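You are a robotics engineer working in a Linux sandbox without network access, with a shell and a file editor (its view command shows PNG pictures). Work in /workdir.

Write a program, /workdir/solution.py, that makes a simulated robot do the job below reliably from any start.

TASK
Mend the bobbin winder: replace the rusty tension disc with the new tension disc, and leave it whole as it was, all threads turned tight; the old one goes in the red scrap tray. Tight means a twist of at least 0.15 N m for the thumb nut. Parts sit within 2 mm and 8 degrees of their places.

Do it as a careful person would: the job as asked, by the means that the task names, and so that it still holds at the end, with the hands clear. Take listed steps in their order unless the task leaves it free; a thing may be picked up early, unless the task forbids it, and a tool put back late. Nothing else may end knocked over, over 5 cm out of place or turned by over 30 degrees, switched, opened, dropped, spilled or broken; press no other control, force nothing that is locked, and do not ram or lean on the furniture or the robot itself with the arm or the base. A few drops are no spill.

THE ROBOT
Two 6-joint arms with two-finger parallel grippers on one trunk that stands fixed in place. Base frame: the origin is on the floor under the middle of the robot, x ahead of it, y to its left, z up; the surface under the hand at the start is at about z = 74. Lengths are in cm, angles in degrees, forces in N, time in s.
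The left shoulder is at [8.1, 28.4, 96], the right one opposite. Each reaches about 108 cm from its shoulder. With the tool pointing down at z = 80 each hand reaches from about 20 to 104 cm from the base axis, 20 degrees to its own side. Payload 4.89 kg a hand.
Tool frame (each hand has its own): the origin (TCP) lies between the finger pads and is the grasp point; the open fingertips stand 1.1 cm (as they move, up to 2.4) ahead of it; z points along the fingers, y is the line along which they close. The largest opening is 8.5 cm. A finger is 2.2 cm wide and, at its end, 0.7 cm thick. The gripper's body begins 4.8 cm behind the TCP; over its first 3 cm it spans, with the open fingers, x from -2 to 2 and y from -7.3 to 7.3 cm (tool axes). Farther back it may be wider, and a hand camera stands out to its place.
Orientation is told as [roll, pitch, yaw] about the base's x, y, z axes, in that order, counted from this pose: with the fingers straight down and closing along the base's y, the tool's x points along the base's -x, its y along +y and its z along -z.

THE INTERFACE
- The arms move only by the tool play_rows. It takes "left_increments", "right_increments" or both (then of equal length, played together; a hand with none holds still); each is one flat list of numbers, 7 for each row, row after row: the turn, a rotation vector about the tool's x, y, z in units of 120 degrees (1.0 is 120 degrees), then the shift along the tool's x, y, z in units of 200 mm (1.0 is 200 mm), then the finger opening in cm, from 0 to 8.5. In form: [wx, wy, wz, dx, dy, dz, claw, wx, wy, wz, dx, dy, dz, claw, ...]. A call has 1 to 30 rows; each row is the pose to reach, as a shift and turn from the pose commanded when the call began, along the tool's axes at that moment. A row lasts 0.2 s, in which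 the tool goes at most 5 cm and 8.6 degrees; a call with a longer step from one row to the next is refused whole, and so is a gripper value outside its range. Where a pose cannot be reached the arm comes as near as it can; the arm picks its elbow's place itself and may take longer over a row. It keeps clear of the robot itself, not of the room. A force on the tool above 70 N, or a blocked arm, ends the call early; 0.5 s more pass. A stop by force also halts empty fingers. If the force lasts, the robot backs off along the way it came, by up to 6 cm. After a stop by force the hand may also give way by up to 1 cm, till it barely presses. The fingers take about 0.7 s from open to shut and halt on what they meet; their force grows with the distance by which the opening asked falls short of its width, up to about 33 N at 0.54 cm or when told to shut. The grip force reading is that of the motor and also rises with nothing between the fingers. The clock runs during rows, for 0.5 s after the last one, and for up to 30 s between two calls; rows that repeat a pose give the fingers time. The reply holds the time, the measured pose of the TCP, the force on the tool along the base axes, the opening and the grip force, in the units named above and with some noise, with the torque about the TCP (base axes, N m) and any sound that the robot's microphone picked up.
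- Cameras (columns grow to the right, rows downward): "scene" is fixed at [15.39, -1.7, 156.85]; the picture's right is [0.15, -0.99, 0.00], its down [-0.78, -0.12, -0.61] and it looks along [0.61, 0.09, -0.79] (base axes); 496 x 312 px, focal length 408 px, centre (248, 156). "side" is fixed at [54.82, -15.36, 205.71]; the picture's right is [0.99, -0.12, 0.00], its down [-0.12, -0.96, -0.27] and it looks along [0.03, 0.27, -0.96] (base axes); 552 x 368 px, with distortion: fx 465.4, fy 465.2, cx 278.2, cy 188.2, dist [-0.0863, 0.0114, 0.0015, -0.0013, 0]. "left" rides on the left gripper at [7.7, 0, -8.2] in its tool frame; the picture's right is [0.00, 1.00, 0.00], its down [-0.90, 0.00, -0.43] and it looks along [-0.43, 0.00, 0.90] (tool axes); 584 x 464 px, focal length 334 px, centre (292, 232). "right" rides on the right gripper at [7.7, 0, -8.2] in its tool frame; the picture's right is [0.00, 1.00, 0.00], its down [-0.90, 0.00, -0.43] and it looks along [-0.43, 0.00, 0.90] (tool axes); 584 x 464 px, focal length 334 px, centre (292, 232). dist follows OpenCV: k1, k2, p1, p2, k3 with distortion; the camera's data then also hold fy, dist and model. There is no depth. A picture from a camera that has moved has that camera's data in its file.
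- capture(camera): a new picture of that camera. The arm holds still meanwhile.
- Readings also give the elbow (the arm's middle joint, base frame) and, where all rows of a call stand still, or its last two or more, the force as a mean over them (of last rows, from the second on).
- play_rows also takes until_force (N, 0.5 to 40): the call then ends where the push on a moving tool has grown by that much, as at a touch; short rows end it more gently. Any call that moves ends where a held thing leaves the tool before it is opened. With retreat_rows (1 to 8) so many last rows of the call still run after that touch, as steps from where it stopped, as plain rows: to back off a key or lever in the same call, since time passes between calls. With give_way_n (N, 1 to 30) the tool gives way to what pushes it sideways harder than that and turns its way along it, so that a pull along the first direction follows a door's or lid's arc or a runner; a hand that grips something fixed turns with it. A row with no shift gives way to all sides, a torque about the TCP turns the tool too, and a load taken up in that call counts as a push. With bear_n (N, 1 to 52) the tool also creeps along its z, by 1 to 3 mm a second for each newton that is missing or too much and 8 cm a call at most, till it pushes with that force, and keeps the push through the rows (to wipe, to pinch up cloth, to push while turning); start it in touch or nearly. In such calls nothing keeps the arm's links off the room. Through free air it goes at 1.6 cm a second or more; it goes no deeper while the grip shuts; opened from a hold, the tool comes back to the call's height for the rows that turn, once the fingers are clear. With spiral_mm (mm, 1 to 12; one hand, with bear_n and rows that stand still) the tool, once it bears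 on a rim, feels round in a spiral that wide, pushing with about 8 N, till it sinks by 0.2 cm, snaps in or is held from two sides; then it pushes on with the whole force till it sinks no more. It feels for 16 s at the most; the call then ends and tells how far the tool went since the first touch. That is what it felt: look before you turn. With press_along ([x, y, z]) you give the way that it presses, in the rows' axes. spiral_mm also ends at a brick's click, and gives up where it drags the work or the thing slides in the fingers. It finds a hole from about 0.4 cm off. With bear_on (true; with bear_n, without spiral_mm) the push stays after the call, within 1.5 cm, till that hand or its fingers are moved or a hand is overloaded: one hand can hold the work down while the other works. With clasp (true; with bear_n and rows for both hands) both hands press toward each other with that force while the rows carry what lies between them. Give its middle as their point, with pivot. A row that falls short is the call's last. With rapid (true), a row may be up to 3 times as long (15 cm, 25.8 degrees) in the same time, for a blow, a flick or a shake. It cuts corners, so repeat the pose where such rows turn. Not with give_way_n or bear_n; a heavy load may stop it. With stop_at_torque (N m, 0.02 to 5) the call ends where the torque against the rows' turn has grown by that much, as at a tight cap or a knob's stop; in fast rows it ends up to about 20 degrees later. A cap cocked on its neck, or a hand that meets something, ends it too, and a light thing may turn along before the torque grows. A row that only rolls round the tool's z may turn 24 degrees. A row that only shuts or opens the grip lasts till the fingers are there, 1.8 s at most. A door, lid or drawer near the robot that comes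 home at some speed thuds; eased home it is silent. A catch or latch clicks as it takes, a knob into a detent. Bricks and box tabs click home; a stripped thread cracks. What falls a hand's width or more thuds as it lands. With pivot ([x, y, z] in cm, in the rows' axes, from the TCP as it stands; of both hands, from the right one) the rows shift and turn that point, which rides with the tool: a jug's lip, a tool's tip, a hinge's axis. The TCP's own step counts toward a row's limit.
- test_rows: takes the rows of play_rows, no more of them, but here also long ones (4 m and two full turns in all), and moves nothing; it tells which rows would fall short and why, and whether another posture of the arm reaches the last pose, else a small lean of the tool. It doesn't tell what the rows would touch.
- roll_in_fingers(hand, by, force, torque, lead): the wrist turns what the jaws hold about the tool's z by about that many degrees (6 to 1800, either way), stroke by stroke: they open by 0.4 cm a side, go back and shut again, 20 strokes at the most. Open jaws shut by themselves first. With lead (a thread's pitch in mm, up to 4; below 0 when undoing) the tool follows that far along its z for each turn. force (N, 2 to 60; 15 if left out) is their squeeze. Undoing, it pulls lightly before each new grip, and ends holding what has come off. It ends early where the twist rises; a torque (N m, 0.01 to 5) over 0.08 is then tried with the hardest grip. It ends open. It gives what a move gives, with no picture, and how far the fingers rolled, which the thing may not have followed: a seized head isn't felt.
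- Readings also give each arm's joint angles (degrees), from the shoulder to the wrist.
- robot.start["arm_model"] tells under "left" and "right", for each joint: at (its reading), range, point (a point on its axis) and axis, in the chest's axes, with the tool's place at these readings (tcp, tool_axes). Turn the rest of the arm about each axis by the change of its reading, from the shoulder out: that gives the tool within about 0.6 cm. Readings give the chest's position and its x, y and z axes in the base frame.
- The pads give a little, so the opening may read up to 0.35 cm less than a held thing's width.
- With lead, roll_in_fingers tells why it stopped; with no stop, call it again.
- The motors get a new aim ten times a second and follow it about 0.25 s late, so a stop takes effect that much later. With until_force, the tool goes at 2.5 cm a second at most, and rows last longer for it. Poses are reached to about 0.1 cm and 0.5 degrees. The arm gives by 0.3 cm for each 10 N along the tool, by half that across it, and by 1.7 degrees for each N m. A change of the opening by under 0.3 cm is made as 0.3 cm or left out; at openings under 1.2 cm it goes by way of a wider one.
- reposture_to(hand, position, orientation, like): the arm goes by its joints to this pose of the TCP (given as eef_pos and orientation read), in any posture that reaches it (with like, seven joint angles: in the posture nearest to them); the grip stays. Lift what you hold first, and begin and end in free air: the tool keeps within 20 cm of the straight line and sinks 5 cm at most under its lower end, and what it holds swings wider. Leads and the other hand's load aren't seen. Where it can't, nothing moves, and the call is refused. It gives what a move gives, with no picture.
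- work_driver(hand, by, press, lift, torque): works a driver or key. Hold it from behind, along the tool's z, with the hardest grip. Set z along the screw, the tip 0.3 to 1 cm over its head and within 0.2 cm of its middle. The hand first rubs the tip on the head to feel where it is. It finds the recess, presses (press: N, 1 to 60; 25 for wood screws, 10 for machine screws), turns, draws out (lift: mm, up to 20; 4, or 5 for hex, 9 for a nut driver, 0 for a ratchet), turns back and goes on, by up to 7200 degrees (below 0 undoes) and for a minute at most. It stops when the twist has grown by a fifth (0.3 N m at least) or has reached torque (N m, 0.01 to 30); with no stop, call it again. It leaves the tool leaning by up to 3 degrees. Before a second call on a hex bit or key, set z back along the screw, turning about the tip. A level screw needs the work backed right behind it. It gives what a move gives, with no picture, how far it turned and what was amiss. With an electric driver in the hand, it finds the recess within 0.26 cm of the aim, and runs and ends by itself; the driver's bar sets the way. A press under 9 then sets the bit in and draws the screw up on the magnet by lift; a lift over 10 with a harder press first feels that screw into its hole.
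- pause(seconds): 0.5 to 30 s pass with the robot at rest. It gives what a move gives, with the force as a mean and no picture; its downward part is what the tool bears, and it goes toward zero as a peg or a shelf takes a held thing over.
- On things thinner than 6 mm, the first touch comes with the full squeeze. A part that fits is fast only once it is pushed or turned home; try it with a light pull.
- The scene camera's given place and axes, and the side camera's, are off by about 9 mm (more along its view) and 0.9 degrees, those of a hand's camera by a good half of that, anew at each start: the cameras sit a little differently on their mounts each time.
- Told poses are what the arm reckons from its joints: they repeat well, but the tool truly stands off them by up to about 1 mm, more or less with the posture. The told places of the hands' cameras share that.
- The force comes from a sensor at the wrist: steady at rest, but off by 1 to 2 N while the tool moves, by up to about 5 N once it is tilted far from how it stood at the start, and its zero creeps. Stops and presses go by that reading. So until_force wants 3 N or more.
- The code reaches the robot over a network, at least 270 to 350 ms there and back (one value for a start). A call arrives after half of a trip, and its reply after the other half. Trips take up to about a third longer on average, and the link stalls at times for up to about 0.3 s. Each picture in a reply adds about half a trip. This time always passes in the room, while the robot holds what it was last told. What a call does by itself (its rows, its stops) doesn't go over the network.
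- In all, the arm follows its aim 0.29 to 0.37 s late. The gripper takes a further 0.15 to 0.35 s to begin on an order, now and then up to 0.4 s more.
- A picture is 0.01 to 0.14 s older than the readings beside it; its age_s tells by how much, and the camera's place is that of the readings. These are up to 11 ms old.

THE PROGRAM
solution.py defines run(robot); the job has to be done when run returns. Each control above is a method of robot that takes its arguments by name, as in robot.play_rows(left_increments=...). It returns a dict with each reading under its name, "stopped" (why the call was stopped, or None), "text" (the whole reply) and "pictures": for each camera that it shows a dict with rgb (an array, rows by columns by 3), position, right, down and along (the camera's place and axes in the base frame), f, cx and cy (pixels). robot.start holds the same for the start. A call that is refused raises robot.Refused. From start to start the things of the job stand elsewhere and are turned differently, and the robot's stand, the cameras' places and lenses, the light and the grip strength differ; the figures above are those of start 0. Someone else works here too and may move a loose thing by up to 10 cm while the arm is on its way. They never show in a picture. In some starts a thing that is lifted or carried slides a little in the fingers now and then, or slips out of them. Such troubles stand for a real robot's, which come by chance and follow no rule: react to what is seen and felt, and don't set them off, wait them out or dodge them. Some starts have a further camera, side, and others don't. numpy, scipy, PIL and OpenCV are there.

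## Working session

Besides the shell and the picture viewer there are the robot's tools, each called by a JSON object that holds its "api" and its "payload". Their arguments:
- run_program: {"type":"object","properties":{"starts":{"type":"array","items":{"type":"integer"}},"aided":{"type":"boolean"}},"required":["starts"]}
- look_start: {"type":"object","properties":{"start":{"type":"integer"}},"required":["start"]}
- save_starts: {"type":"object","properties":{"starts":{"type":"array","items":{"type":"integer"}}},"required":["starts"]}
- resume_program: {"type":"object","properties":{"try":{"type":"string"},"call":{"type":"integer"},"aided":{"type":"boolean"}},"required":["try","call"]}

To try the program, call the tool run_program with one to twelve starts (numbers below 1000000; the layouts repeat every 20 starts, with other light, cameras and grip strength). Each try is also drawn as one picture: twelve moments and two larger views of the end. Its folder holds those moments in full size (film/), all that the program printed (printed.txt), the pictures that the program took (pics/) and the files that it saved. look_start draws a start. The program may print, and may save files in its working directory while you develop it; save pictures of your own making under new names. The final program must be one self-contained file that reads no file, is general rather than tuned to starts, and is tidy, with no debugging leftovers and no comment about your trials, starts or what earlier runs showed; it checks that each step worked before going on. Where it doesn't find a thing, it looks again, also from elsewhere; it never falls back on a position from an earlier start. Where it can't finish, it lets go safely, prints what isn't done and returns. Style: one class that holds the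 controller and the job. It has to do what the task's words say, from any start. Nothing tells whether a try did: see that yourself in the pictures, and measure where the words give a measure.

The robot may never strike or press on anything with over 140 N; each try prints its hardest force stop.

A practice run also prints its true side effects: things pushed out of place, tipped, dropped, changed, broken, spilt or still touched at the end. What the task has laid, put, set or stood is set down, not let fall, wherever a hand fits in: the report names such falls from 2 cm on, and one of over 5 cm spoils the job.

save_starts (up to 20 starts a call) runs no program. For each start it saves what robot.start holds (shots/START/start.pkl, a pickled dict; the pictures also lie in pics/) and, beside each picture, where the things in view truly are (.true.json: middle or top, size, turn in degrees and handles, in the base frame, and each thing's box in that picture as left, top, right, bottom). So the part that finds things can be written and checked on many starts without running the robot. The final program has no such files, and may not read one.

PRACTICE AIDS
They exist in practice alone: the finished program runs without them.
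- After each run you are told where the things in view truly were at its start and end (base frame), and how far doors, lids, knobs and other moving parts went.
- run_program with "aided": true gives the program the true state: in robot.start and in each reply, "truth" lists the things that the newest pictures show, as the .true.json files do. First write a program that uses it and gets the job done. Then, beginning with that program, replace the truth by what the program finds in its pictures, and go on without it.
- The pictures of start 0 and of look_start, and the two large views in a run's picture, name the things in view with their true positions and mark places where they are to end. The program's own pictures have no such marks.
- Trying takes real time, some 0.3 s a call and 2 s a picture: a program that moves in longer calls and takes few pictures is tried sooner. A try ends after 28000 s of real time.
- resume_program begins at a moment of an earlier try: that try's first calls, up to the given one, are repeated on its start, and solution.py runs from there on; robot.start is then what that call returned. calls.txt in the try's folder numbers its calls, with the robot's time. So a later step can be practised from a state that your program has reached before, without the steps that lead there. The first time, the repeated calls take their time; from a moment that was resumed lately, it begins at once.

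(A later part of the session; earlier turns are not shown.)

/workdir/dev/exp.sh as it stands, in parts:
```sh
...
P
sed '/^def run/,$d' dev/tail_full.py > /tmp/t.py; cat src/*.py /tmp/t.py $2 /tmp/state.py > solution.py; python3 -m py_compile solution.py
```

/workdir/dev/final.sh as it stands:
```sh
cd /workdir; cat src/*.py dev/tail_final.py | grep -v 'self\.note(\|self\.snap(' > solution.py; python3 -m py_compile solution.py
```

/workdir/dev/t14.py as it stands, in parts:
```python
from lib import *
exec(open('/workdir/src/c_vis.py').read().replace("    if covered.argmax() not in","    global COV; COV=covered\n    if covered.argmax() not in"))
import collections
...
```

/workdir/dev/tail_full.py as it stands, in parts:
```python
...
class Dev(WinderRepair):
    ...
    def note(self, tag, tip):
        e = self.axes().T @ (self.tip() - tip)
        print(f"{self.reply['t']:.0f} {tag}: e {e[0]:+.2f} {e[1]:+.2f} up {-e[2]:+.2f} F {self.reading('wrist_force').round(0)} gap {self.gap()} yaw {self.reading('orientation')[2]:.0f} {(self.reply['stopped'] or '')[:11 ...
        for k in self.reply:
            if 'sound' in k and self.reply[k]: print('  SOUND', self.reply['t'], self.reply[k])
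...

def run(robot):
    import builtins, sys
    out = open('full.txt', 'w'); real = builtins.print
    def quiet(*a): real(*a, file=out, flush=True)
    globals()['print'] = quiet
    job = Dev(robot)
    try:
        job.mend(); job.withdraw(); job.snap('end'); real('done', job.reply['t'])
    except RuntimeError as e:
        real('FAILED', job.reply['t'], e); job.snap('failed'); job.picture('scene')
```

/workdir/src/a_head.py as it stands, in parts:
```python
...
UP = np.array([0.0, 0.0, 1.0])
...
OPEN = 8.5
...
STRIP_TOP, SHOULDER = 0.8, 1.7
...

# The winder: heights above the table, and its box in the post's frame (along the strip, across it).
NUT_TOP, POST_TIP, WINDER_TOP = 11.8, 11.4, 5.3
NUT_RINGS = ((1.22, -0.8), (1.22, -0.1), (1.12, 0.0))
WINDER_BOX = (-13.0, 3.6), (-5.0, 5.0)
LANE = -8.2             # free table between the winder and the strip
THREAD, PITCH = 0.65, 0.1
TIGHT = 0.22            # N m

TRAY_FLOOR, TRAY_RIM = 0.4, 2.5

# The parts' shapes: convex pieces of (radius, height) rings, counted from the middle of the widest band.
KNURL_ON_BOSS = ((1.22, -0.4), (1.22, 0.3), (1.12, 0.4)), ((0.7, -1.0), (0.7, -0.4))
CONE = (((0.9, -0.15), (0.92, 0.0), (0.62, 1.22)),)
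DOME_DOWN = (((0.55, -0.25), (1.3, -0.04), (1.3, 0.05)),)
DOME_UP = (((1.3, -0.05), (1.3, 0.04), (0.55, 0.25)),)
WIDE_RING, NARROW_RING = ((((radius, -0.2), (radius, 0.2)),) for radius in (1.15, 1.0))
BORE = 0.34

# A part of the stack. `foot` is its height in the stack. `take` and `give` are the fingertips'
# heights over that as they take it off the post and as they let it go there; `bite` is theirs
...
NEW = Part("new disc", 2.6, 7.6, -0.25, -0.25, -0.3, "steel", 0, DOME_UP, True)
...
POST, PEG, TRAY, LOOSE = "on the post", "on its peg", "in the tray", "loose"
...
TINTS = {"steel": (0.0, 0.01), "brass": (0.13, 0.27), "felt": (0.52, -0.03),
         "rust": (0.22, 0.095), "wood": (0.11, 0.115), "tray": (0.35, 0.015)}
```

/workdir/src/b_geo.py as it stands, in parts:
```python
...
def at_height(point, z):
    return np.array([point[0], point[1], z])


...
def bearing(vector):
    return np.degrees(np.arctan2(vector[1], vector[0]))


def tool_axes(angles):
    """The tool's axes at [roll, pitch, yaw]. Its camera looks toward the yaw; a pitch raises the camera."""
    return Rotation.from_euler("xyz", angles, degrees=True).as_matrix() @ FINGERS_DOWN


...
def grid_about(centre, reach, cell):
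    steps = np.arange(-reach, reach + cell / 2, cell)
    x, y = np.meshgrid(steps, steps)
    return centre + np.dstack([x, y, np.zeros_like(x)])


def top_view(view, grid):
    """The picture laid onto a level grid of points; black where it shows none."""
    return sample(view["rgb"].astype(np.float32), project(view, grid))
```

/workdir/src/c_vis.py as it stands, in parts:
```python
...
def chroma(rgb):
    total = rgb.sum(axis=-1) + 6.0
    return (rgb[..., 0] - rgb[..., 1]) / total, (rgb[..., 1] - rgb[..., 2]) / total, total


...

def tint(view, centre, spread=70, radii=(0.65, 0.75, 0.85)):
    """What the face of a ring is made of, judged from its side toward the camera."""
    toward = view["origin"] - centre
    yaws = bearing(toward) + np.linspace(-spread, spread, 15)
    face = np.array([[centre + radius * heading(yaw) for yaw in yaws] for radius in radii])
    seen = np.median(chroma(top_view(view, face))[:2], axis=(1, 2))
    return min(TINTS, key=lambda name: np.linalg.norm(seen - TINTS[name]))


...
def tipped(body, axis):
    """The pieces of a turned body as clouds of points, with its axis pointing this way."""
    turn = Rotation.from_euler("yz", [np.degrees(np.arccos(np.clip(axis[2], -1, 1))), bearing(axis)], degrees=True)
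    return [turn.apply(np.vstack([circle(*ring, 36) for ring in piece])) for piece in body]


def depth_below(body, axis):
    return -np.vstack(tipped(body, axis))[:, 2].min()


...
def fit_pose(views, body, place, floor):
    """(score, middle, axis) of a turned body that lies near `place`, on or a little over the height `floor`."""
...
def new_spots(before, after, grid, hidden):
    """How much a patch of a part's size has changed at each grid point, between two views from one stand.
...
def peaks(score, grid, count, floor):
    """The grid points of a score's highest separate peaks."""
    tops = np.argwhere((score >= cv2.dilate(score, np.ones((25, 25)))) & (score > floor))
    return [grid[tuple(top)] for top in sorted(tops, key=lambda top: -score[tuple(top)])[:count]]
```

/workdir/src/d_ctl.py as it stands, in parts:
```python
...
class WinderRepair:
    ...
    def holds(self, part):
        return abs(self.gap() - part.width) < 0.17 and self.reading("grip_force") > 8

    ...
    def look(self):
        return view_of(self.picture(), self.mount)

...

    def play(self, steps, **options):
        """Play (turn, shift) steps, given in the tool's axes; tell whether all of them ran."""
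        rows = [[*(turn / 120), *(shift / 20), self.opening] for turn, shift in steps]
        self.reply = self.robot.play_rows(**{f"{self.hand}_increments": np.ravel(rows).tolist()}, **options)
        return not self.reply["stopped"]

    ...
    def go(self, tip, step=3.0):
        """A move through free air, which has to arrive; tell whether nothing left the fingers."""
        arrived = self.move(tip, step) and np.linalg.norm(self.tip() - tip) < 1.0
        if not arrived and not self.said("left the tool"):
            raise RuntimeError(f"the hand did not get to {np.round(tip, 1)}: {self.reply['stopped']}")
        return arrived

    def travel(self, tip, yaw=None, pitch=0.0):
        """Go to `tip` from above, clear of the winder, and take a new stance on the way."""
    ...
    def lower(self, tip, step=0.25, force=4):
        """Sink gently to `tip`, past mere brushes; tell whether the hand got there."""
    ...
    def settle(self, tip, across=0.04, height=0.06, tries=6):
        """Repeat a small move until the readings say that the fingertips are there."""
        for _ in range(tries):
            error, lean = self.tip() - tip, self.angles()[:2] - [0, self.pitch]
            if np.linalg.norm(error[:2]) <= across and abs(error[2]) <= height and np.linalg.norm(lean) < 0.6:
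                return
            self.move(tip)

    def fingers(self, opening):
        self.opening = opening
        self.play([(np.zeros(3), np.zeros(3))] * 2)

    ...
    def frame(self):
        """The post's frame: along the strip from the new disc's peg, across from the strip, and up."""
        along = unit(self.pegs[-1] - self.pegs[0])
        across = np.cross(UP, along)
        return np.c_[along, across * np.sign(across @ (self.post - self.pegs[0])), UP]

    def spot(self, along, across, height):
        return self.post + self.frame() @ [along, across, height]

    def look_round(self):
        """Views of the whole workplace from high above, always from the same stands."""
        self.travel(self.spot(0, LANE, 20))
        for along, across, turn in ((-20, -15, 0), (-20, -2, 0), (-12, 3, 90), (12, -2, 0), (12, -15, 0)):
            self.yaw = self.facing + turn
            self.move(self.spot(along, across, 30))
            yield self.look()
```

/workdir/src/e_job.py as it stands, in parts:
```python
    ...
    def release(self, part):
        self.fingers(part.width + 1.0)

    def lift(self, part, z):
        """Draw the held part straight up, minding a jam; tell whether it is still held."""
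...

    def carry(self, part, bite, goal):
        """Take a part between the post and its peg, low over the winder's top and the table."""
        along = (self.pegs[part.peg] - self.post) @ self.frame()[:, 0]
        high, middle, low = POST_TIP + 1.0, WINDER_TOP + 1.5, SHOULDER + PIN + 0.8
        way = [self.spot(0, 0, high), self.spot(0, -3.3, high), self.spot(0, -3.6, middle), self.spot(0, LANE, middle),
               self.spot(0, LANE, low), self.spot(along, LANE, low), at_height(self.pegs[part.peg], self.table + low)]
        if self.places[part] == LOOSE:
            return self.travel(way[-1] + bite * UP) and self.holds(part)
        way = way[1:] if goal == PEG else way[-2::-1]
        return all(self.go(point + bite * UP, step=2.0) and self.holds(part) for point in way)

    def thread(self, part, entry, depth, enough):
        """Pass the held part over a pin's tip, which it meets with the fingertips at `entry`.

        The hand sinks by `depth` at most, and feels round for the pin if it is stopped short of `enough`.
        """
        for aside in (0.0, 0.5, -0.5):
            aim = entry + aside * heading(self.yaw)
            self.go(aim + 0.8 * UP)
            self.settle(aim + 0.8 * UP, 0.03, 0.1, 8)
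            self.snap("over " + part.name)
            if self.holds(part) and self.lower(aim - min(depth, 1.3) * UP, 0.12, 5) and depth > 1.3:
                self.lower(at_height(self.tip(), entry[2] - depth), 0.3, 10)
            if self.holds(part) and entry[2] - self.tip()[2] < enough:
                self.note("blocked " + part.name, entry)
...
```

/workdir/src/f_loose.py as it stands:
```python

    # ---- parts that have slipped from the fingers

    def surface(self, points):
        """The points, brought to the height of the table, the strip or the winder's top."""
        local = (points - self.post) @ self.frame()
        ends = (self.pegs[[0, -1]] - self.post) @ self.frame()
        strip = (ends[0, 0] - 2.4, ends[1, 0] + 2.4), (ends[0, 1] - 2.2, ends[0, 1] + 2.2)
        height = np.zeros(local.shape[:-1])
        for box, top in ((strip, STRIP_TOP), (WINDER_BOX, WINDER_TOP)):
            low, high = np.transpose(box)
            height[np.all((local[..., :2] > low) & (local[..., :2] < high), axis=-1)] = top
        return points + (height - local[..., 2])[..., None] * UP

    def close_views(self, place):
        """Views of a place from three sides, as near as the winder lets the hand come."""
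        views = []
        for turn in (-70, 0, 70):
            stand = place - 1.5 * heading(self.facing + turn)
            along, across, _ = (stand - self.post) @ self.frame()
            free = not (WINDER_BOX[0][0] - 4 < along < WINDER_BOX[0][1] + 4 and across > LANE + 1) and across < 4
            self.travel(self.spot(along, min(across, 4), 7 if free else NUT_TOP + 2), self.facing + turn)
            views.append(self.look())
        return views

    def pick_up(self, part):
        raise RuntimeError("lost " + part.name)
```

```bash
cd /workdir; python3 - <<'E'
def sub(f,a,b):
    s=open(f).read(); assert a in s,(f,a); open(f,'w').write(s.replace(a,b))
sub('src/a_head.py','''WINDER_BOX = (-13.0, 3.6), (-5.0, 5.0)
LANE = -8.2             # free table between the winder and the strip
''','''LANE = -8.2             # free table between the winder and the strip
BENCH = 20.0, -6.0      # free table beyond the winder, where a fallen part is turned over
BENCH_TURN, TURN_FROM, TURN_TO = 135.0, -22.0, 60.0     # the yaw there, and the pitches of one turn
''')
sub('src/a_head.py','''# The winder: heights above the table, and its box in the post's frame (along the strip, across it).''','''# The winder: heights above the table, and places in the post's frame (along the strip, across it).''')
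sub('src/a_head.py','''TRAY_FLOOR, TRAY_RIM = 0.4, 2.5
''','''TRAY_FLOOR, TRAY_RIM = 0.4, 2.5

# Boxes in the post's frame: (along, across, half length, half width, height).
WINDER = -4.7, 0.0, 8.4, 5.0, WINDER_TOP
FITTINGS = (-4.7, 0.0, 11.0, 1.3, 0.3), (0.0, 0.0, 1.4, 1.4, NUT_TOP), (-8.5, 0.5, 2.2, 2.2, 9.0)
LEAFLET = -5.0, 22.0, 30.0, 10.0, 12.0

# The hand's undersides, from the fingertips: (x from, x to, y from, y to, height), on either side.
HAND = ((-1.1, 1.1, 1.3, 2.5, 0.1), (-1.5, 1.5, 1.3, 4.2, 3.0), (-2.0, 2.0, 0.0, 7.0, 6.5),
        (-4.0, 4.0, 0.0, 6.0, 9.5), (3.0, 10.5, 0.0, 3.0, 8.3))
''')
sub('src/c_vis.py','''    seen = np.median(chroma(top_view(view, face))[:2], axis=(1, 2))
    return min(TINTS, key=lambda name: np.linalg.norm(seen - TINTS[name]))
''','''    return tint_at(view, face)
''')
sub('src/c_vis.py','''def tint(view''','''def tint_at(view, points):
    seen = np.median(chroma(top_view(view, points))[:2], axis=(1, 2))
    return min(TINTS, key=lambda name: np.linalg.norm(seen - TINTS[name]))


def tint(view''')
sub('src/b_geo.py','''def tool_axes(''','''def wrapped(angle, lowest=-180):
    return (angle - lowest) % 360 + lowest


def tilt_of(axis):
    return np.degrees(np.arccos(np.clip(axis[2], -1, 1)))


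def tool_axes(''')
sub('src/c_vis.py','np.degrees(np.arccos(np.clip(axis[2], -1, 1))), bearing','tilt_of(axis), bearing')
sub('src/d_ctl.py','''    def look_round(self):''','''    def local(self, points):
        return (points - self.post) @ self.frame()

    def look_round(self):''')
sub('src/e_job.py','''along = (self.pegs[part.peg] - self.post) @ self.frame()[:, 0]''','''along = self.local(self.pegs[part.peg])[0]''')
open('src/f_loose.py','w').write('''
    # ---- parts that have slipped from the fingers

    def tops(self, points, boxes=()):
        """The height of the table, the strip, the winder or one of `boxes` under each point."""
        local = self.local(points)
        strip = *self.local(self.pegs.mean(axis=0))[:2], 18.5, 2.2, STRIP_TOP
        return self.table + np.max([box[4] * np.all(np.abs(local[..., :2] - box[:2]) < box[2:4], axis=-1)
                                    for box in (strip, WINDER, *boxes)], axis=0)

    def crowding(self, tip, yaw):
        """How far the hand would reach into the things around it, with its fingertips at `tip`."""
        boxes = [*FITTINGS, LEAFLET]
        for k, peg in enumerate(self.local(self.pegs)):
            taken = any(part.peg == k and place == PEG for part, place in self.places.items())
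            boxes.append((*peg[:2], *[1.5 if taken else 0.8] * 2, SHOULDER + 1.4))
        if self.tray is not None:
            boxes.append((*self.local(self.tray)[:2], 5.5, 5.5, TRAY_RIM))
        hand = [(x, side * y, -height) for left, right, near, far, height in HAND for side in (-1, 1)
                for x in np.linspace(left, right, 8) for y in np.linspace(near, far, 6)]
        points = tip + np.array(hand) @ tool_axes([0, 0, yaw]).T
        return np.clip(self.tops(points, boxes) - points[:, 2], 0, 1).sum()

    def search(self, hint):
        """Places to look at: the hint, then wherever something small has turned up since the start."""
        if hint is not None:
            yield hint
        grid = grid_about(self.spot(3, -3, 0), 48, 0.15)
        grid[..., 2] = self.tops(grid) + 0.5
        hidden = [(self.spot(0, 0, height), 1.6) for height in np.arange(7.5, NUT_TOP + 1)]
        hidden += [(self.pegs[part.peg] + 0.5 * UP, 1.8) for part, place in self.places.items()
                   if place == PEG or part is NEW]
        for _ in range(2):
            self.travel(self.spot(0, LANE, 20))
            self.fingers(0)
            spots = np.sort([new_spots(before, after, grid, hidden)
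                             for before, after in zip(self.references, self.look_round())], axis=0)
            yield from peaks(spots[-2] + 0.3 * spots[-1], grid, 4, 0.06)

    def close_views(self, place):
        """Views of a place from three sides, between the open fingers."""
        along, across, _ = self.local(place)
        stand = self.spot(along, min(across, 4), 6 if along > 16 and across < 0 else NUT_TOP + 2.5)
        self.travel(stand, self.facing - 80)
        self.fingers(OPEN)
        views = []
        for turn in (-80, 0, 80):
            self.yaw = self.facing + turn
            self.go(stand)
            views.append(self.look())
        return views

    def find_loose(self, part, hint):
        """The middle of a loose part's widest band, and the way that its upper side points."""
        for place in self.search(hint):
            views = self.close_views(place)
            floors = set(self.tops(grid_about(place, 1.0, 1.0)).ravel())
            score, middle, axis = max((fit_pose(views, part.body, place, floor) for floor in floors),
                                      key=lambda fit: fit[0])
            inside = middle + 0.7 * np.vstack(tipped(part.body, axis))[None]
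            self.found(part, place, views, score, middle, axis, [tint_at(view, inside) for view in views])
            if score > 1.25 and any(tint_at(view, inside) == part.tint for view in views):
                return middle, axis if part.sided or axis[2] > 0 else -axis
        raise RuntimeError(f"the {part.name} has slipped away and was not found")

    def grip_loose(self, part, middle, yaw, pitch=0.0):
        """Grip a loose part across its widest band, as deeply as the surface under it allows."""
        across, _, ahead = tool_axes([0, pitch, yaw]).T
        height = middle[2] - self.tops(middle)
        aside = 0.6 if pitch and height < 0.9 else 0.0
        room = (height - (1.1 - aside) * abs(across[2])) / -ahead[2]
        tip = middle - aside * across + min(room, 0.7) * ahead
        self.travel(at_height(tip, self.table + NUT_TOP + 3), yaw, pitch)
        self.release(part)
        self.lower(tip + 1.5 * UP, 0.5)
        self.settle(at_height(tip, self.tip()[2]), 0.05, 0.3)
        self.lower(tip - (0.1 if room < 0.7 else 0.0) * UP, 0.12, 3)
        self.fingers(part.width - 0.6)
        self.note("loose grip " + part.name, tip)
        return self.holds(part)

    def lay_down(self, part, place, yaw, pitch):
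        """Set the held part on the table with the hand in this stance."""
        self.yaw, self.pitch = yaw, pitch
        if self.go(place + 4 * UP):
            self.lower(place - 0.3 * UP, 0.15, 3)
        self.note("laid " + part.name, place)
        self.release(part)
        self.go(self.tip() + 4 * UP, 1.0)

    def pick_up(self, part):
        """Find a loose part, stand it upright and take it; give the fingertips' height over its foot."""
        bench, bench_yaw = self.spot(*BENCH, 0), self.facing + BENCH_TURN
        hint = None
        for attempt in range(12):
            middle, axis = self.find_loose(part, hint)
            tilt, hint = tilt_of(axis), middle
            foot = middle[2] - depth_below(part.body, axis)
            flat = not 30 < tilt < 150
            at_bench = np.linalg.norm(self.local(middle)[:2] - BENCH) < 5
            turn_yaw = bench_yaw if flat else wrapped(bearing(-axis), bench_yaw - 180)
            if tilt > 30 and at_bench and abs(turn_yaw - bench_yaw) < 30:
                if self.grip_loose(part, middle, turn_yaw, TURN_FROM) and self.go(self.tip() + 3 * UP, 0.5):
                    self.lay_down(part, bench, bench_yaw, TURN_TO)
                    hint = bench
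                continue
            yaws = self.facing + np.arange(-80, 171, 10) if flat else wrapped(turn_yaw + np.array([0, 180]), self.facing - 90)
            yaw = min((yaw for yaw in yaws if yaw < self.facing + 171),
                      key=lambda yaw: self.crowding(at_height(middle, foot), yaw) + abs(yaw - self.facing) / 500)
            if not self.grip_loose(part, middle, yaw):
                continue
            bite = self.tip()[2] - foot
            if not self.lift(part, self.tip()[2] + 2):
                continue
            if tilt < 9 and abs(foot - self.tops(middle) - 0.1) < 0.25:
                return bite
            yaw = yaw if flat else wrapped(yaw + bench_yaw - turn_yaw, self.facing - 90)
            if self.travel(bench + 5 * UP, yaw):
                self.lay_down(part, bench, yaw, 0.0)
                hint = bench
        raise RuntimeError(f"the {part.name} could not be picked up again")
''')
s=open('dev/tail_full.py').read()
s=s.replace("    def play(self, steps","""    def found(self, part, place, views, score, middle, axis, tints):
        import pickle
        T = [t for t in self.robot.capture(camera=self.hand).get('truth') or [] if 'centre' in t and np.linalg.norm(t['centre'] - middle) < 2.5]
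        self.nfound = getattr(self, 'nfound', 0) + 1
        pickle.dump(dict(part=part.name, place=place, views=views, score=score, middle=middle, axis=axis, truth=T, post=self.post, pegs=self.pegs), open(f'found{self.nfound:02}.pkl', 'wb'))
        print(f"{self.reply['t']:.0f} found#{self.nfound} {part.name}: {self.local(middle).round(1)} tilt {tilt_of(axis):.0f} az {wrapped(bearing(axis) - self.facing):.0f} s {score:.2f} {''.join(t[0] for t in tints)}", [(t['name'][:5], t['tilt']) for t in T])
    def play(self, steps""")
open('dev/tail_full.py','w').write(s)
s=s.replace("def run(robot):","""
    def carry(self, part, bite, goal):
        self.done = getattr(self, 'done', set())
        if not hasattr(self, 'rng'): self.rng = np.random.default_rng(int(abs(self.mount[0]) * 1e6))
        if part in self.done or self.places[part] == LOOSE or part.name.split()[0] not in DROP: return super().carry(part, bite, goal)
        return self.lose(part)
    def put_in_tray(self, part):
        if part in self.done or 'rusty' not in DROP: return super().put_in_tray(part)
        return self.lose(part)
    def lose(self, part):
        self.done.add(part); r = self.rng
        zones = [(10, 0), (12, -7), (16, -16), (-2, -8), (-10, -8), (-3, -2), (-5, -19), (-12, -13), (7, -13), (0, -5), (5, -8)]
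        a, c = zones[r.integers(len(zones))] + r.uniform(-1, 1, 2)
        pitch = r.choice([0, 30, 55]) if part.sided and part.width < 2.55 else 0
        h = 13 if abs(c) < 7 and -15 < a < 6 else r.uniform(3.5, 6) + (4 if pitch else 0)
        if pitch and (a < 8 or c > -3): h = 14
        self.travel(self.spot(a, c, h), self.facing + (135 if pitch else 0), pitch)
        self.fingers(4.5); self.travel(self.spot(0, LANE, 16))
        print('DROP', part.name, round(a), round(c), round(h), pitch)
        return False

DROP = 'thumb spring brass felt upper rusty new'

def run(robot):""")
open('dev/tail_loose.py','w').write(s)
E
sed -i "s/grep -v 'self\\\\.note(/grep -v 'self\\\\.found(\\\\|self\\\\.note(/" dev/final.sh; cat dev/final.sh; sh dev/build.sh dev/tail_full.py; tail -3 runs/017_start105/calls.txt; awk '$2>318 && $2<335' runs/017_start105/calls.txt; awk '$2>355 && $2<370' runs/017_start109/calls.txt
```

```text
cd /workdir; cat src/*.py dev/tail_final.py | grep -v 'self\.found(\|self\.note(\|self\.snap(' > solution.py; python3 -m py_compile solution.py
92 364.7 s play_rows
93 365.1 s capture
94 365.7 s capture
64 318.5 s play_rows
65 320.1 s play_rows
66 321.8 s play_rows
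67 323.6 s play_rows
68 325.2 s play_rows
69 327.1 s play_rows
70 329.0 s play_rows
71 331.0 s play_rows
72 332.3 s play_rows
73 334.1 s play_rows
75 355.3 s play_rows
76 357.2 s play_rows
77 359.1 s play_rows
78 360.7 s play_rows
79 362.7 s play_rows
80 364.3 s play_rows
81 366.3 s play_rows
82 368.8 s play_rows
```

```bash
cd /workdir; ls; ls src dev; wc -l src/*
```

```text
__pycache__
dev
pics
runs
shots
solution.py
src
start0
v
dev:
ba.py
base.py
build.sh
e_job_v1.txt
ev.sh
exp.sh
final.sh
lib.py
pr.sh
sheet.py
t1.py
t10.py
t11.py
t12.py
t13.py
t14.py
t15.py
t16.py
t17.py
t18.py
t19.py
t2.py
t3.py
t4.py
t5.py
t6.py
t7.py
t8.py
t9.py
tail_drop.py
tail_final.py
tail_full.py
tail_loose.py
tail_survey.py
x1.py
x2.py

src:
a_head.py
b_geo.py
c_vis.py
d_ctl.py
e_job.py
f_loose.py
g_main.py
   72 src/a_head.py
   85 src/b_geo.py
  289 src/c_vis.py
  226 src/d_ctl.py
  212 src/e_job.py
  121 src/f_loose.py
   77 src/g_main.py
 1082 total
```

```bash
cd /workdir; cat src/a_head.py src/b_geo.py src/d_ctl.py
```

```text
"""Replace the rusty tension disc of a bobbin winder.

One hand unscrews the thumb nut, parks the parts of the tension stack on the
pegs of the wooden strip, lays the rusty disc in the scrap tray, builds the
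stack up again on the new disc and tightens the nut.

Lengths are in cm, angles in degrees, forces in N, places in the base frame.
"""
from collections import namedtuple

import cv2
import numpy as np
from scipy.optimize import least_squares
from scipy.spatial.transform import Rotation

UP = np.array([0.0, 0.0, 1.0])
FINGERS_DOWN = np.diag([-1.0, 1.0, -1.0])
TIP = 2.4               # nearly shut fingertips, ahead of the TCP
OPEN = 8.5
TABLE = 74.0            # rough height, for the first search only

# The peg strip: heights above the table, and a peg's (radius, height) rings
# counted from its shoulder.
STRIP_TOP, SHOULDER = 0.8, 1.7
PEG_COUNT, PEG_PITCH, PIN = 8, 4.8, 0.8
PEG_RINGS = ((0.6, -0.9), (0.6, 0.0), (0.23, 0.5), (0.1, PIN))

# The winder: heights above the table, and places in the post's frame (along the strip, across it).
NUT_TOP, POST_TIP, WINDER_TOP = 11.8, 11.4, 5.3
NUT_RINGS = ((1.22, -0.8), (1.22, -0.1), (1.12, 0.0))
LANE = -8.2             # free table between the winder and the strip
BENCH = 20.0, -6.0      # free table beyond the winder, where a fallen part is turned over
BENCH_TURN, TURN_FROM, TURN_TO = 135.0, -22.0, 60.0     # the yaw there, and the pitches of one turn
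THREAD, PITCH = 0.65, 0.1
TIGHT = 0.22            # N m

TRAY_FLOOR, TRAY_RIM = 0.4, 2.5

# Boxes in the post's frame: (along, across, half length, half width, height).
WINDER = -4.7, 0.0, 8.4, 5.0, WINDER_TOP
FITTINGS = (-4.7, 0.0, 11.0, 1.3, 0.3), (0.0, 0.0, 1.4, 1.4, NUT_TOP), (-8.5, 0.5, 2.2, 2.2, 9.0)
LEAFLET = -5.0, 22.0, 30.0, 10.0, 12.0

# The hand's undersides, from the fingertips: (x from, x to, y from, y to, height), on either side.
HAND = ((-1.1, 1.1, 1.3, 2.5, 0.1), (-1.5, 1.5, 1.3, 4.2, 3.0), (-2.0, 2.0, 0.0, 7.0, 6.5),
        (-4.0, 4.0, 0.0, 6.0, 9.5), (3.0, 10.5, 0.0, 3.0, 8.3))

# The parts' shapes: convex pieces of (radius, height) rings, counted from the middle of the widest band.
KNURL_ON_BOSS = ((1.22, -0.4), (1.22, 0.3), (1.12, 0.4)), ((0.7, -1.0), (0.7, -0.4))
CONE = (((0.9, -0.15), (0.92, 0.0), (0.62, 1.22)),)
DOME_DOWN = (((0.55, -0.25), (1.3, -0.04), (1.3, 0.05)),)
DOME_UP = (((1.3, -0.05), (1.3, 0.04), (0.55, 0.25)),)
WIDE_RING, NARROW_RING = ((((radius, -0.2), (radius, 0.2)),) for radius in (1.15, 1.0))
BORE = 0.34

# A part of the stack. `foot` is its height in the stack. `take` and `give` are the fingertips'
# heights over that as they take it off the post and as they let it go there; `bite` is theirs
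# over its foot on a peg. A `sided` part has to go back the right way up.
Part = namedtuple("Part", "name width foot take give bite tint peg body sided")
NUT = Part("thumb nut", 2.46, 10.4, 0.4, 0.4 + THREAD, 0.4, "steel", 6, KNURL_ON_BOSS, True)
SPRING = Part("spring", 1.8, 9.0, -0.02, 0.1, -0.3, "steel", 5, CONE, True)
BRASS = Part("brass washer", 2.26, 8.6, -0.2, -0.25, -0.3, "brass", 4, WIDE_RING, False)
FELT = Part("felt washer", 1.97, 8.2, 0.1, 0.1, -0.3, "felt", 3, NARROW_RING, False)
UPPER = Part("upper disc", 2.6, 7.9, -0.1, 0.0, -0.3, "steel", 2, DOME_DOWN, True)
RUSTY = Part("rusty disc", 2.6, 7.6, -0.25, None, -0.3, "rust", 1, DOME_UP, False)
NEW = Part("new disc", 2.6, 7.6, -0.25, -0.25, -0.3, "steel", 0, DOME_UP, True)
BENEATH = {SPRING: "brass", BRASS: "felt", FELT: "steel", UPPER: "rust", RUSTY: "felt"}
POST, PEG, TRAY, LOOSE = "on the post", "on its peg", "in the tray", "loose"

# Shares of red over green and of green over blue in a colour's sum.
TINTS = {"steel": (0.0, 0.01), "brass": (0.13, 0.27), "felt": (0.52, -0.03),
         "rust": (0.22, 0.095), "wood": (0.11, 0.115), "tray": (0.35, 0.015)}


# ---------------------------------------------------------------- geometry

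def unit(vector):
    return vector / np.linalg.norm(vector)


def at_height(point, z):
    return np.array([point[0], point[1], z])


def heading(yaw):
    return np.array([np.cos(np.radians(yaw)), np.sin(np.radians(yaw)), 0.0])


def bearing(vector):
    return np.degrees(np.arctan2(vector[1], vector[0]))


def wrapped(angle, lowest=-180):
    return (angle - lowest) % 360 + lowest


def tilt_of(axis):
    return np.degrees(np.arccos(np.clip(axis[2], -1, 1)))


def tool_axes(angles):
    """The tool's axes at [roll, pitch, yaw]. Its camera looks toward the yaw; a pitch raises the camera."""
    return Rotation.from_euler("xyz", angles, degrees=True).as_matrix() @ FINGERS_DOWN


def circle(radius, z=0.0, count=72):
    angle = np.linspace(0, 2 * np.pi, count, endpoint=False)
    return np.c_[radius * np.cos(angle), radius * np.sin(angle), np.full(count, z)]


def view_of(picture, mount=np.zeros(6)):
    """A picture with its camera's pose, corrected by the mount's shift and turn."""
    axes = np.c_[picture["right"], picture["down"], picture["along"]]
    return dict(picture, origin=picture["position"] + axes @ mount[:3],
                axes=axes @ Rotation.from_rotvec(mount[3:]).as_matrix())


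def project(view, points):
    """Pixels of points; those behind the camera land far outside the picture."""
    local = (points - view["origin"]) @ view["axes"]
    depth = np.maximum(local[..., 2], 1e-3)
    x, y = np.clip(local[..., 0] / depth, -2, 2), np.clip(local[..., 1] / depth, -2, 2)
    if view.get("dist") is not None:
        k1, k2, p1, p2, k3 = view["dist"]
        r = x * x + y * y
        gain = 1 + k1 * r + k2 * r ** 2 + k3 * r ** 3
        x, y = (x * gain + 2 * p1 * x * y + p2 * (r + 2 * x * x),
                y * gain + 2 * p2 * x * y + p1 * (r + 2 * y * y))
    return np.stack([x * view["f"] + view["cx"] - 0.5,
                     y * view.get("fy", view["f"]) + view["cy"] - 0.5], axis=-1)


def on_plane(view, pixel, z):
    """The point at height z that a hand camera shows at this pixel."""
    ray = view["axes"] @ [(pixel[0] + 0.5 - view["cx"]) / view["f"],
                          (pixel[1] + 0.5 - view["cy"]) / view["f"], 1.0]
    return view["origin"] + ray * (z - view["origin"][2]) / ray[2]


def in_frame(view, pixels, margin=0):
    height, width = view["rgb"].shape[:2]
    return np.all((pixels >= margin) & (pixels <= [width - 1 - margin, height - 1 - margin]), axis=-1)


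def sample(image, pixels):
    return cv2.remap(image, pixels.astype(np.float32), None, cv2.INTER_LINEAR)


def grid_about(centre, reach, cell):
    steps = np.arange(-reach, reach + cell / 2, cell)
    x, y = np.meshgrid(steps, steps)
    return centre + np.dstack([x, y, np.zeros_like(x)])


def top_view(view, grid):
    """The picture laid onto a level grid of points; black where it shows none."""
    return sample(view["rgb"].astype(np.float32), project(view, grid))


# ---------------------------------------------------------------- the robot

class WinderRepair:
    """The arm's controller and the job. Places of the hand are those of its fingertips."""

    def __init__(self, robot):
        self.robot = robot
        self.reply = robot.start
        self.hand = "left"
        self.opening = OPEN
        self.lean = self.pitch = self.yaw = 0.0     # the stance that moves keep
        self.facing = 0.0               # the yaw for work, toward the winder across the strip
        self.mount = np.zeros(6)
        self.table = TABLE
        self.post = None
        self.pegs = None
        self.tray = None
        self.references = []
        self.places = {**dict.fromkeys((NUT, SPRING, BRASS, FELT, UPPER, RUSTY), POST), NEW: PEG}

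    # ---- readings

    def reading(self, name):
        return np.array(self.reply[f"{self.hand}_{name}"], dtype=float)

    def angles(self):
        """Roll, pitch and yaw; the yaw runs on past half a turn, as the wrist does."""
        model = self.robot.start["arm_model"][self.hand]
        sense = -np.sign(np.dot(model["axis"][-1], model["tool_axes"][2]))
        roll, pitch, yaw = self.reading("orientation")
        return np.array([roll, pitch, yaw + 360 * round((sense * self.reading("joint angles")[-1] - yaw) / 360)])

    def axes(self):
        return tool_axes(self.angles())

    def tip(self):
        return self.reading("eef_pos") + TIP * self.axes()[:, 2]

    def gap(self):
        return float(self.reading("finger_gap"))

    def said(self, words):
        return words in (self.reply["stopped"] or "")

    def holds(self, part):
        return abs(self.gap() - part.width) < 0.17 and self.reading("grip_force") > 8

    def picture(self, camera=None):
        camera = camera or self.hand
        return self.robot.capture(camera=camera)["pictures"][camera]

    def look(self):
        return view_of(self.picture(), self.mount)

    # ---- motion

    def play(self, steps, **options):
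        """Play (turn, shift) steps, given in the tool's axes; tell whether all of them ran."""
        rows = [[*(turn / 120), *(shift / 20), self.opening] for turn, shift in steps]
        self.reply = self.robot.play_rows(**{f"{self.hand}_increments": np.ravel(rows).tolist()}, **options)
        return not self.reply["stopped"]

    def move(self, tip, step=3.0, **options):
        """Go in a straight line to `tip` and to the stance; tell whether nothing stopped the hand."""
        goal = np.array([self.lean, self.pitch, self.yaw])
        while True:
            start, angles, axes = self.tip(), self.angles(), self.axes()
            count = int(np.ceil(max(np.linalg.norm(tip - start) / step, np.linalg.norm(goal - angles) / 8, 1)))
            steps = []
            for share in np.minimum(np.arange(1, min(count + 1, 20) + 1) / count, 1):
                turned = tool_axes(angles + share * (goal - angles))
                shift = share * (tip - start) - TIP * (turned[:, 2] - axes[:, 2])
                steps.append((Rotation.from_matrix(axes.T @ turned).as_rotvec(degrees=True), axes.T @ shift))
            if not self.play(steps, **options):
                return False
            if count <= 20:
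                return True

    def go(self, tip, step=3.0):
        """A move through free air, which has to arrive; tell whether nothing left the fingers."""
        arrived = self.move(tip, step) and np.linalg.norm(self.tip() - tip) < 1.0
        if not arrived and not self.said("left the tool"):
            raise RuntimeError(f"the hand did not get to {np.round(tip, 1)}: {self.reply['stopped']}")
        return arrived

    def travel(self, tip, yaw=None, pitch=0.0):
        """Go to `tip` from above, clear of the winder, and take a new stance on the way."""
        yaw = self.facing if yaw is None else yaw
        clear = self.table + NUT_TOP + 3
        if np.linalg.norm((self.tip() - tip)[:2]) < 0.8 and (yaw, pitch) == (self.yaw, self.pitch):
            return self.go(tip)
        if self.tip()[2] < clear - 0.5 and not self.go(at_height(self.tip(), clear)):
            return False
        self.yaw, self.pitch = yaw, pitch
        return self.go(at_height(tip, max(clear, tip[2]))) and (tip[2] >= clear or self.go(tip))

    def lower(self, tip, step=0.25, force=4):
        """Sink gently to `tip`, past mere brushes; tell whether the hand got there."""
        while True:
            height = self.tip()[2]
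            if self.move(tip, step, until_force=force) or self.tip()[2] < tip[2] + 0.1:
                return True
            if self.tip()[2] > height - 0.08:
                return False

    def settle(self, tip, across=0.04, height=0.06, tries=6):
        """Repeat a small move until the readings say that the fingertips are there."""
        for _ in range(tries):
            error, lean = self.tip() - tip, self.angles()[:2] - [0, self.pitch]
            if np.linalg.norm(error[:2]) <= across and abs(error[2]) <= height and np.linalg.norm(lean) < 0.6:
                return
            self.move(tip)

    def fingers(self, opening):
        self.opening = opening
        self.play([(np.zeros(3), np.zeros(3))] * 2)

    def feel_height(self, above, depth):
        """The height at which the fingertips bear on what lies below `above`."""
        self.go(above)
        self.settle(above)
        free = self.reading("wrist_force")[2]
        if self.move(above - depth * UP, step=0.1, until_force=3):
            raise RuntimeError("there was nothing to touch")
        for _ in range(5):
            if self.reading("wrist_force")[2] - free > 1.5:
                break
            self.play([(np.zeros(3), np.array([0, 0, 0.05]))] * 3)
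        height = self.tip()[2]
        self.go(above)
        return height

    # ---- finding things

    def rough_strip(self):
        """The peg strip, from the first pictures or else from a search with the hands' cameras."""
        def longest(pictures):
            found = [find_strip(view_of(picture), TABLE + STRIP_TOP, (55, 0), 80, 0.4) for picture in pictures]
            return max(filter(None, found), key=lambda strip: strip[0], default=None)

        strip = longest(self.robot.start["pictures"].values())
        for hand, x, y in (("left", 40, 45), ("right", 40, -45), ("left", 70, 35), ("right", 70, -35),
                           ("left", 50, 5), ("right", 50, -25)):
            if strip is not None:
                break
            self.hand = hand
            self.move(np.array([x, y, TABLE + 38]))
            strip = longest([self.picture(), self.picture("scene")])
        if strip is None:
            raise RuntimeError("the peg strip was not found")
        return strip[1:]

    def choose_hand(self, place):
        """Draw the farther hand back to its shoulder and work with the nearer one."""
        side = 1 if place[1] > 0 else -1
        self.hand = "right" if side > 0 else "left"
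        self.go(np.array([42, -side * 40, TABLE + 36]))
        self.hand = "left" if side > 0 else "right"
        self.go(at_height(self.tip(), max(self.tip()[2], TABLE + 32)))

    def overview(self, middle, along):
        """Find the row of pegs and the nut from high above; face the winder across the strip."""
        across = np.cross(UP, along) * np.sign(np.cross(UP, along) @ middle)
        for toward, height in ((across, 32), (-across, 32), (across, 38), (-across, 38)):
            self.yaw = self.facing = np.clip(bearing(toward), -110, 110)
            views, pegs = [], None
            for shift in (0, -9, 9):
                self.go(at_height(middle + 6 * toward + shift * along, TABLE + height))
                views.append(self.look())
                strip = find_strip(views[-1], TABLE + STRIP_TOP, middle, 40, 0.2)
                if strip is not None and strip[0] > 35:
                    middle = strip[1]
                    pegs = find_pegs(views[-1], *strip[1:]) if pegs is None else pegs
            nut = find_nut(views, TABLE + NUT_TOP, middle, 30)
            if pegs is not None and nut is not None:
                return nut, pegs
        raise RuntimeError("the thumb nut or the new disc was not found")

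    def survey(self, nut, pegs):
        """Measure the nut, the pegs and the camera's own mount from near by, then feel the height."""
        beside = pegs[np.argmin(np.linalg.norm(pegs - nut, axis=1))]
        stands = [(at_height((nut + beside) / 2, nut[2] + 12), 0), (nut + 5 * UP, -60), (nut + 5 * UP, 60),
                  (nut + 3 * UP, 0), (at_height(beside, nut[2] + 5), 45), (pegs[5] + 6 * UP, 0),
                  (pegs[3] + 8 * UP, -45), (pegs[2] + 6 * UP, 0)]
        pictures, found = [], None
        for lift in (0, 3):
            for tip, turn in stands:
                self.yaw = self.facing + turn
                self.go(tip + lift * UP)
                pictures.append(self.picture())
            self.go(at_height(self.tip(), nut[2] + 6))
            found = calibrate(pictures, nut, pegs)
            if found is not None:
                break
        else:
            raise RuntimeError("the nut and the pegs could not be measured")
        self.mount, nut, self.pegs = found
        self.go(nut + 5 * UP)
        self.fingers(0)
        top = self.feel_height(nut + 1.5 * UP, 2.8)
        self.mount[:3] += view_of(pictures[0])["axes"].T @ ((top - nut[2]) * UP)
        self.table = top - NUT_TOP
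        self.post = at_height(nut, self.table)
        self.pegs[:, 2] = self.table + SHOULDER

    def frame(self):
        """The post's frame: along the strip from the new disc's peg, across from the strip, and up."""
        along = unit(self.pegs[-1] - self.pegs[0])
        across = np.cross(UP, along)
        return np.c_[along, across * np.sign(across @ (self.post - self.pegs[0])), UP]

    def spot(self, along, across, height):
        return self.post + self.frame() @ [along, across, height]

    def local(self, points):
        return (points - self.post) @ self.frame()

    def look_round(self):
        """Views of the whole workplace from high above, always from the same stands."""
        self.travel(self.spot(0, LANE, 20))
        for along, across, turn in ((-20, -15, 0), (-20, -2, 0), (-12, 3, 90), (12, -2, 0), (12, -15, 0)):
            self.yaw = self.facing + turn
            self.move(self.spot(along, across, 30))
            yield self.look()
```

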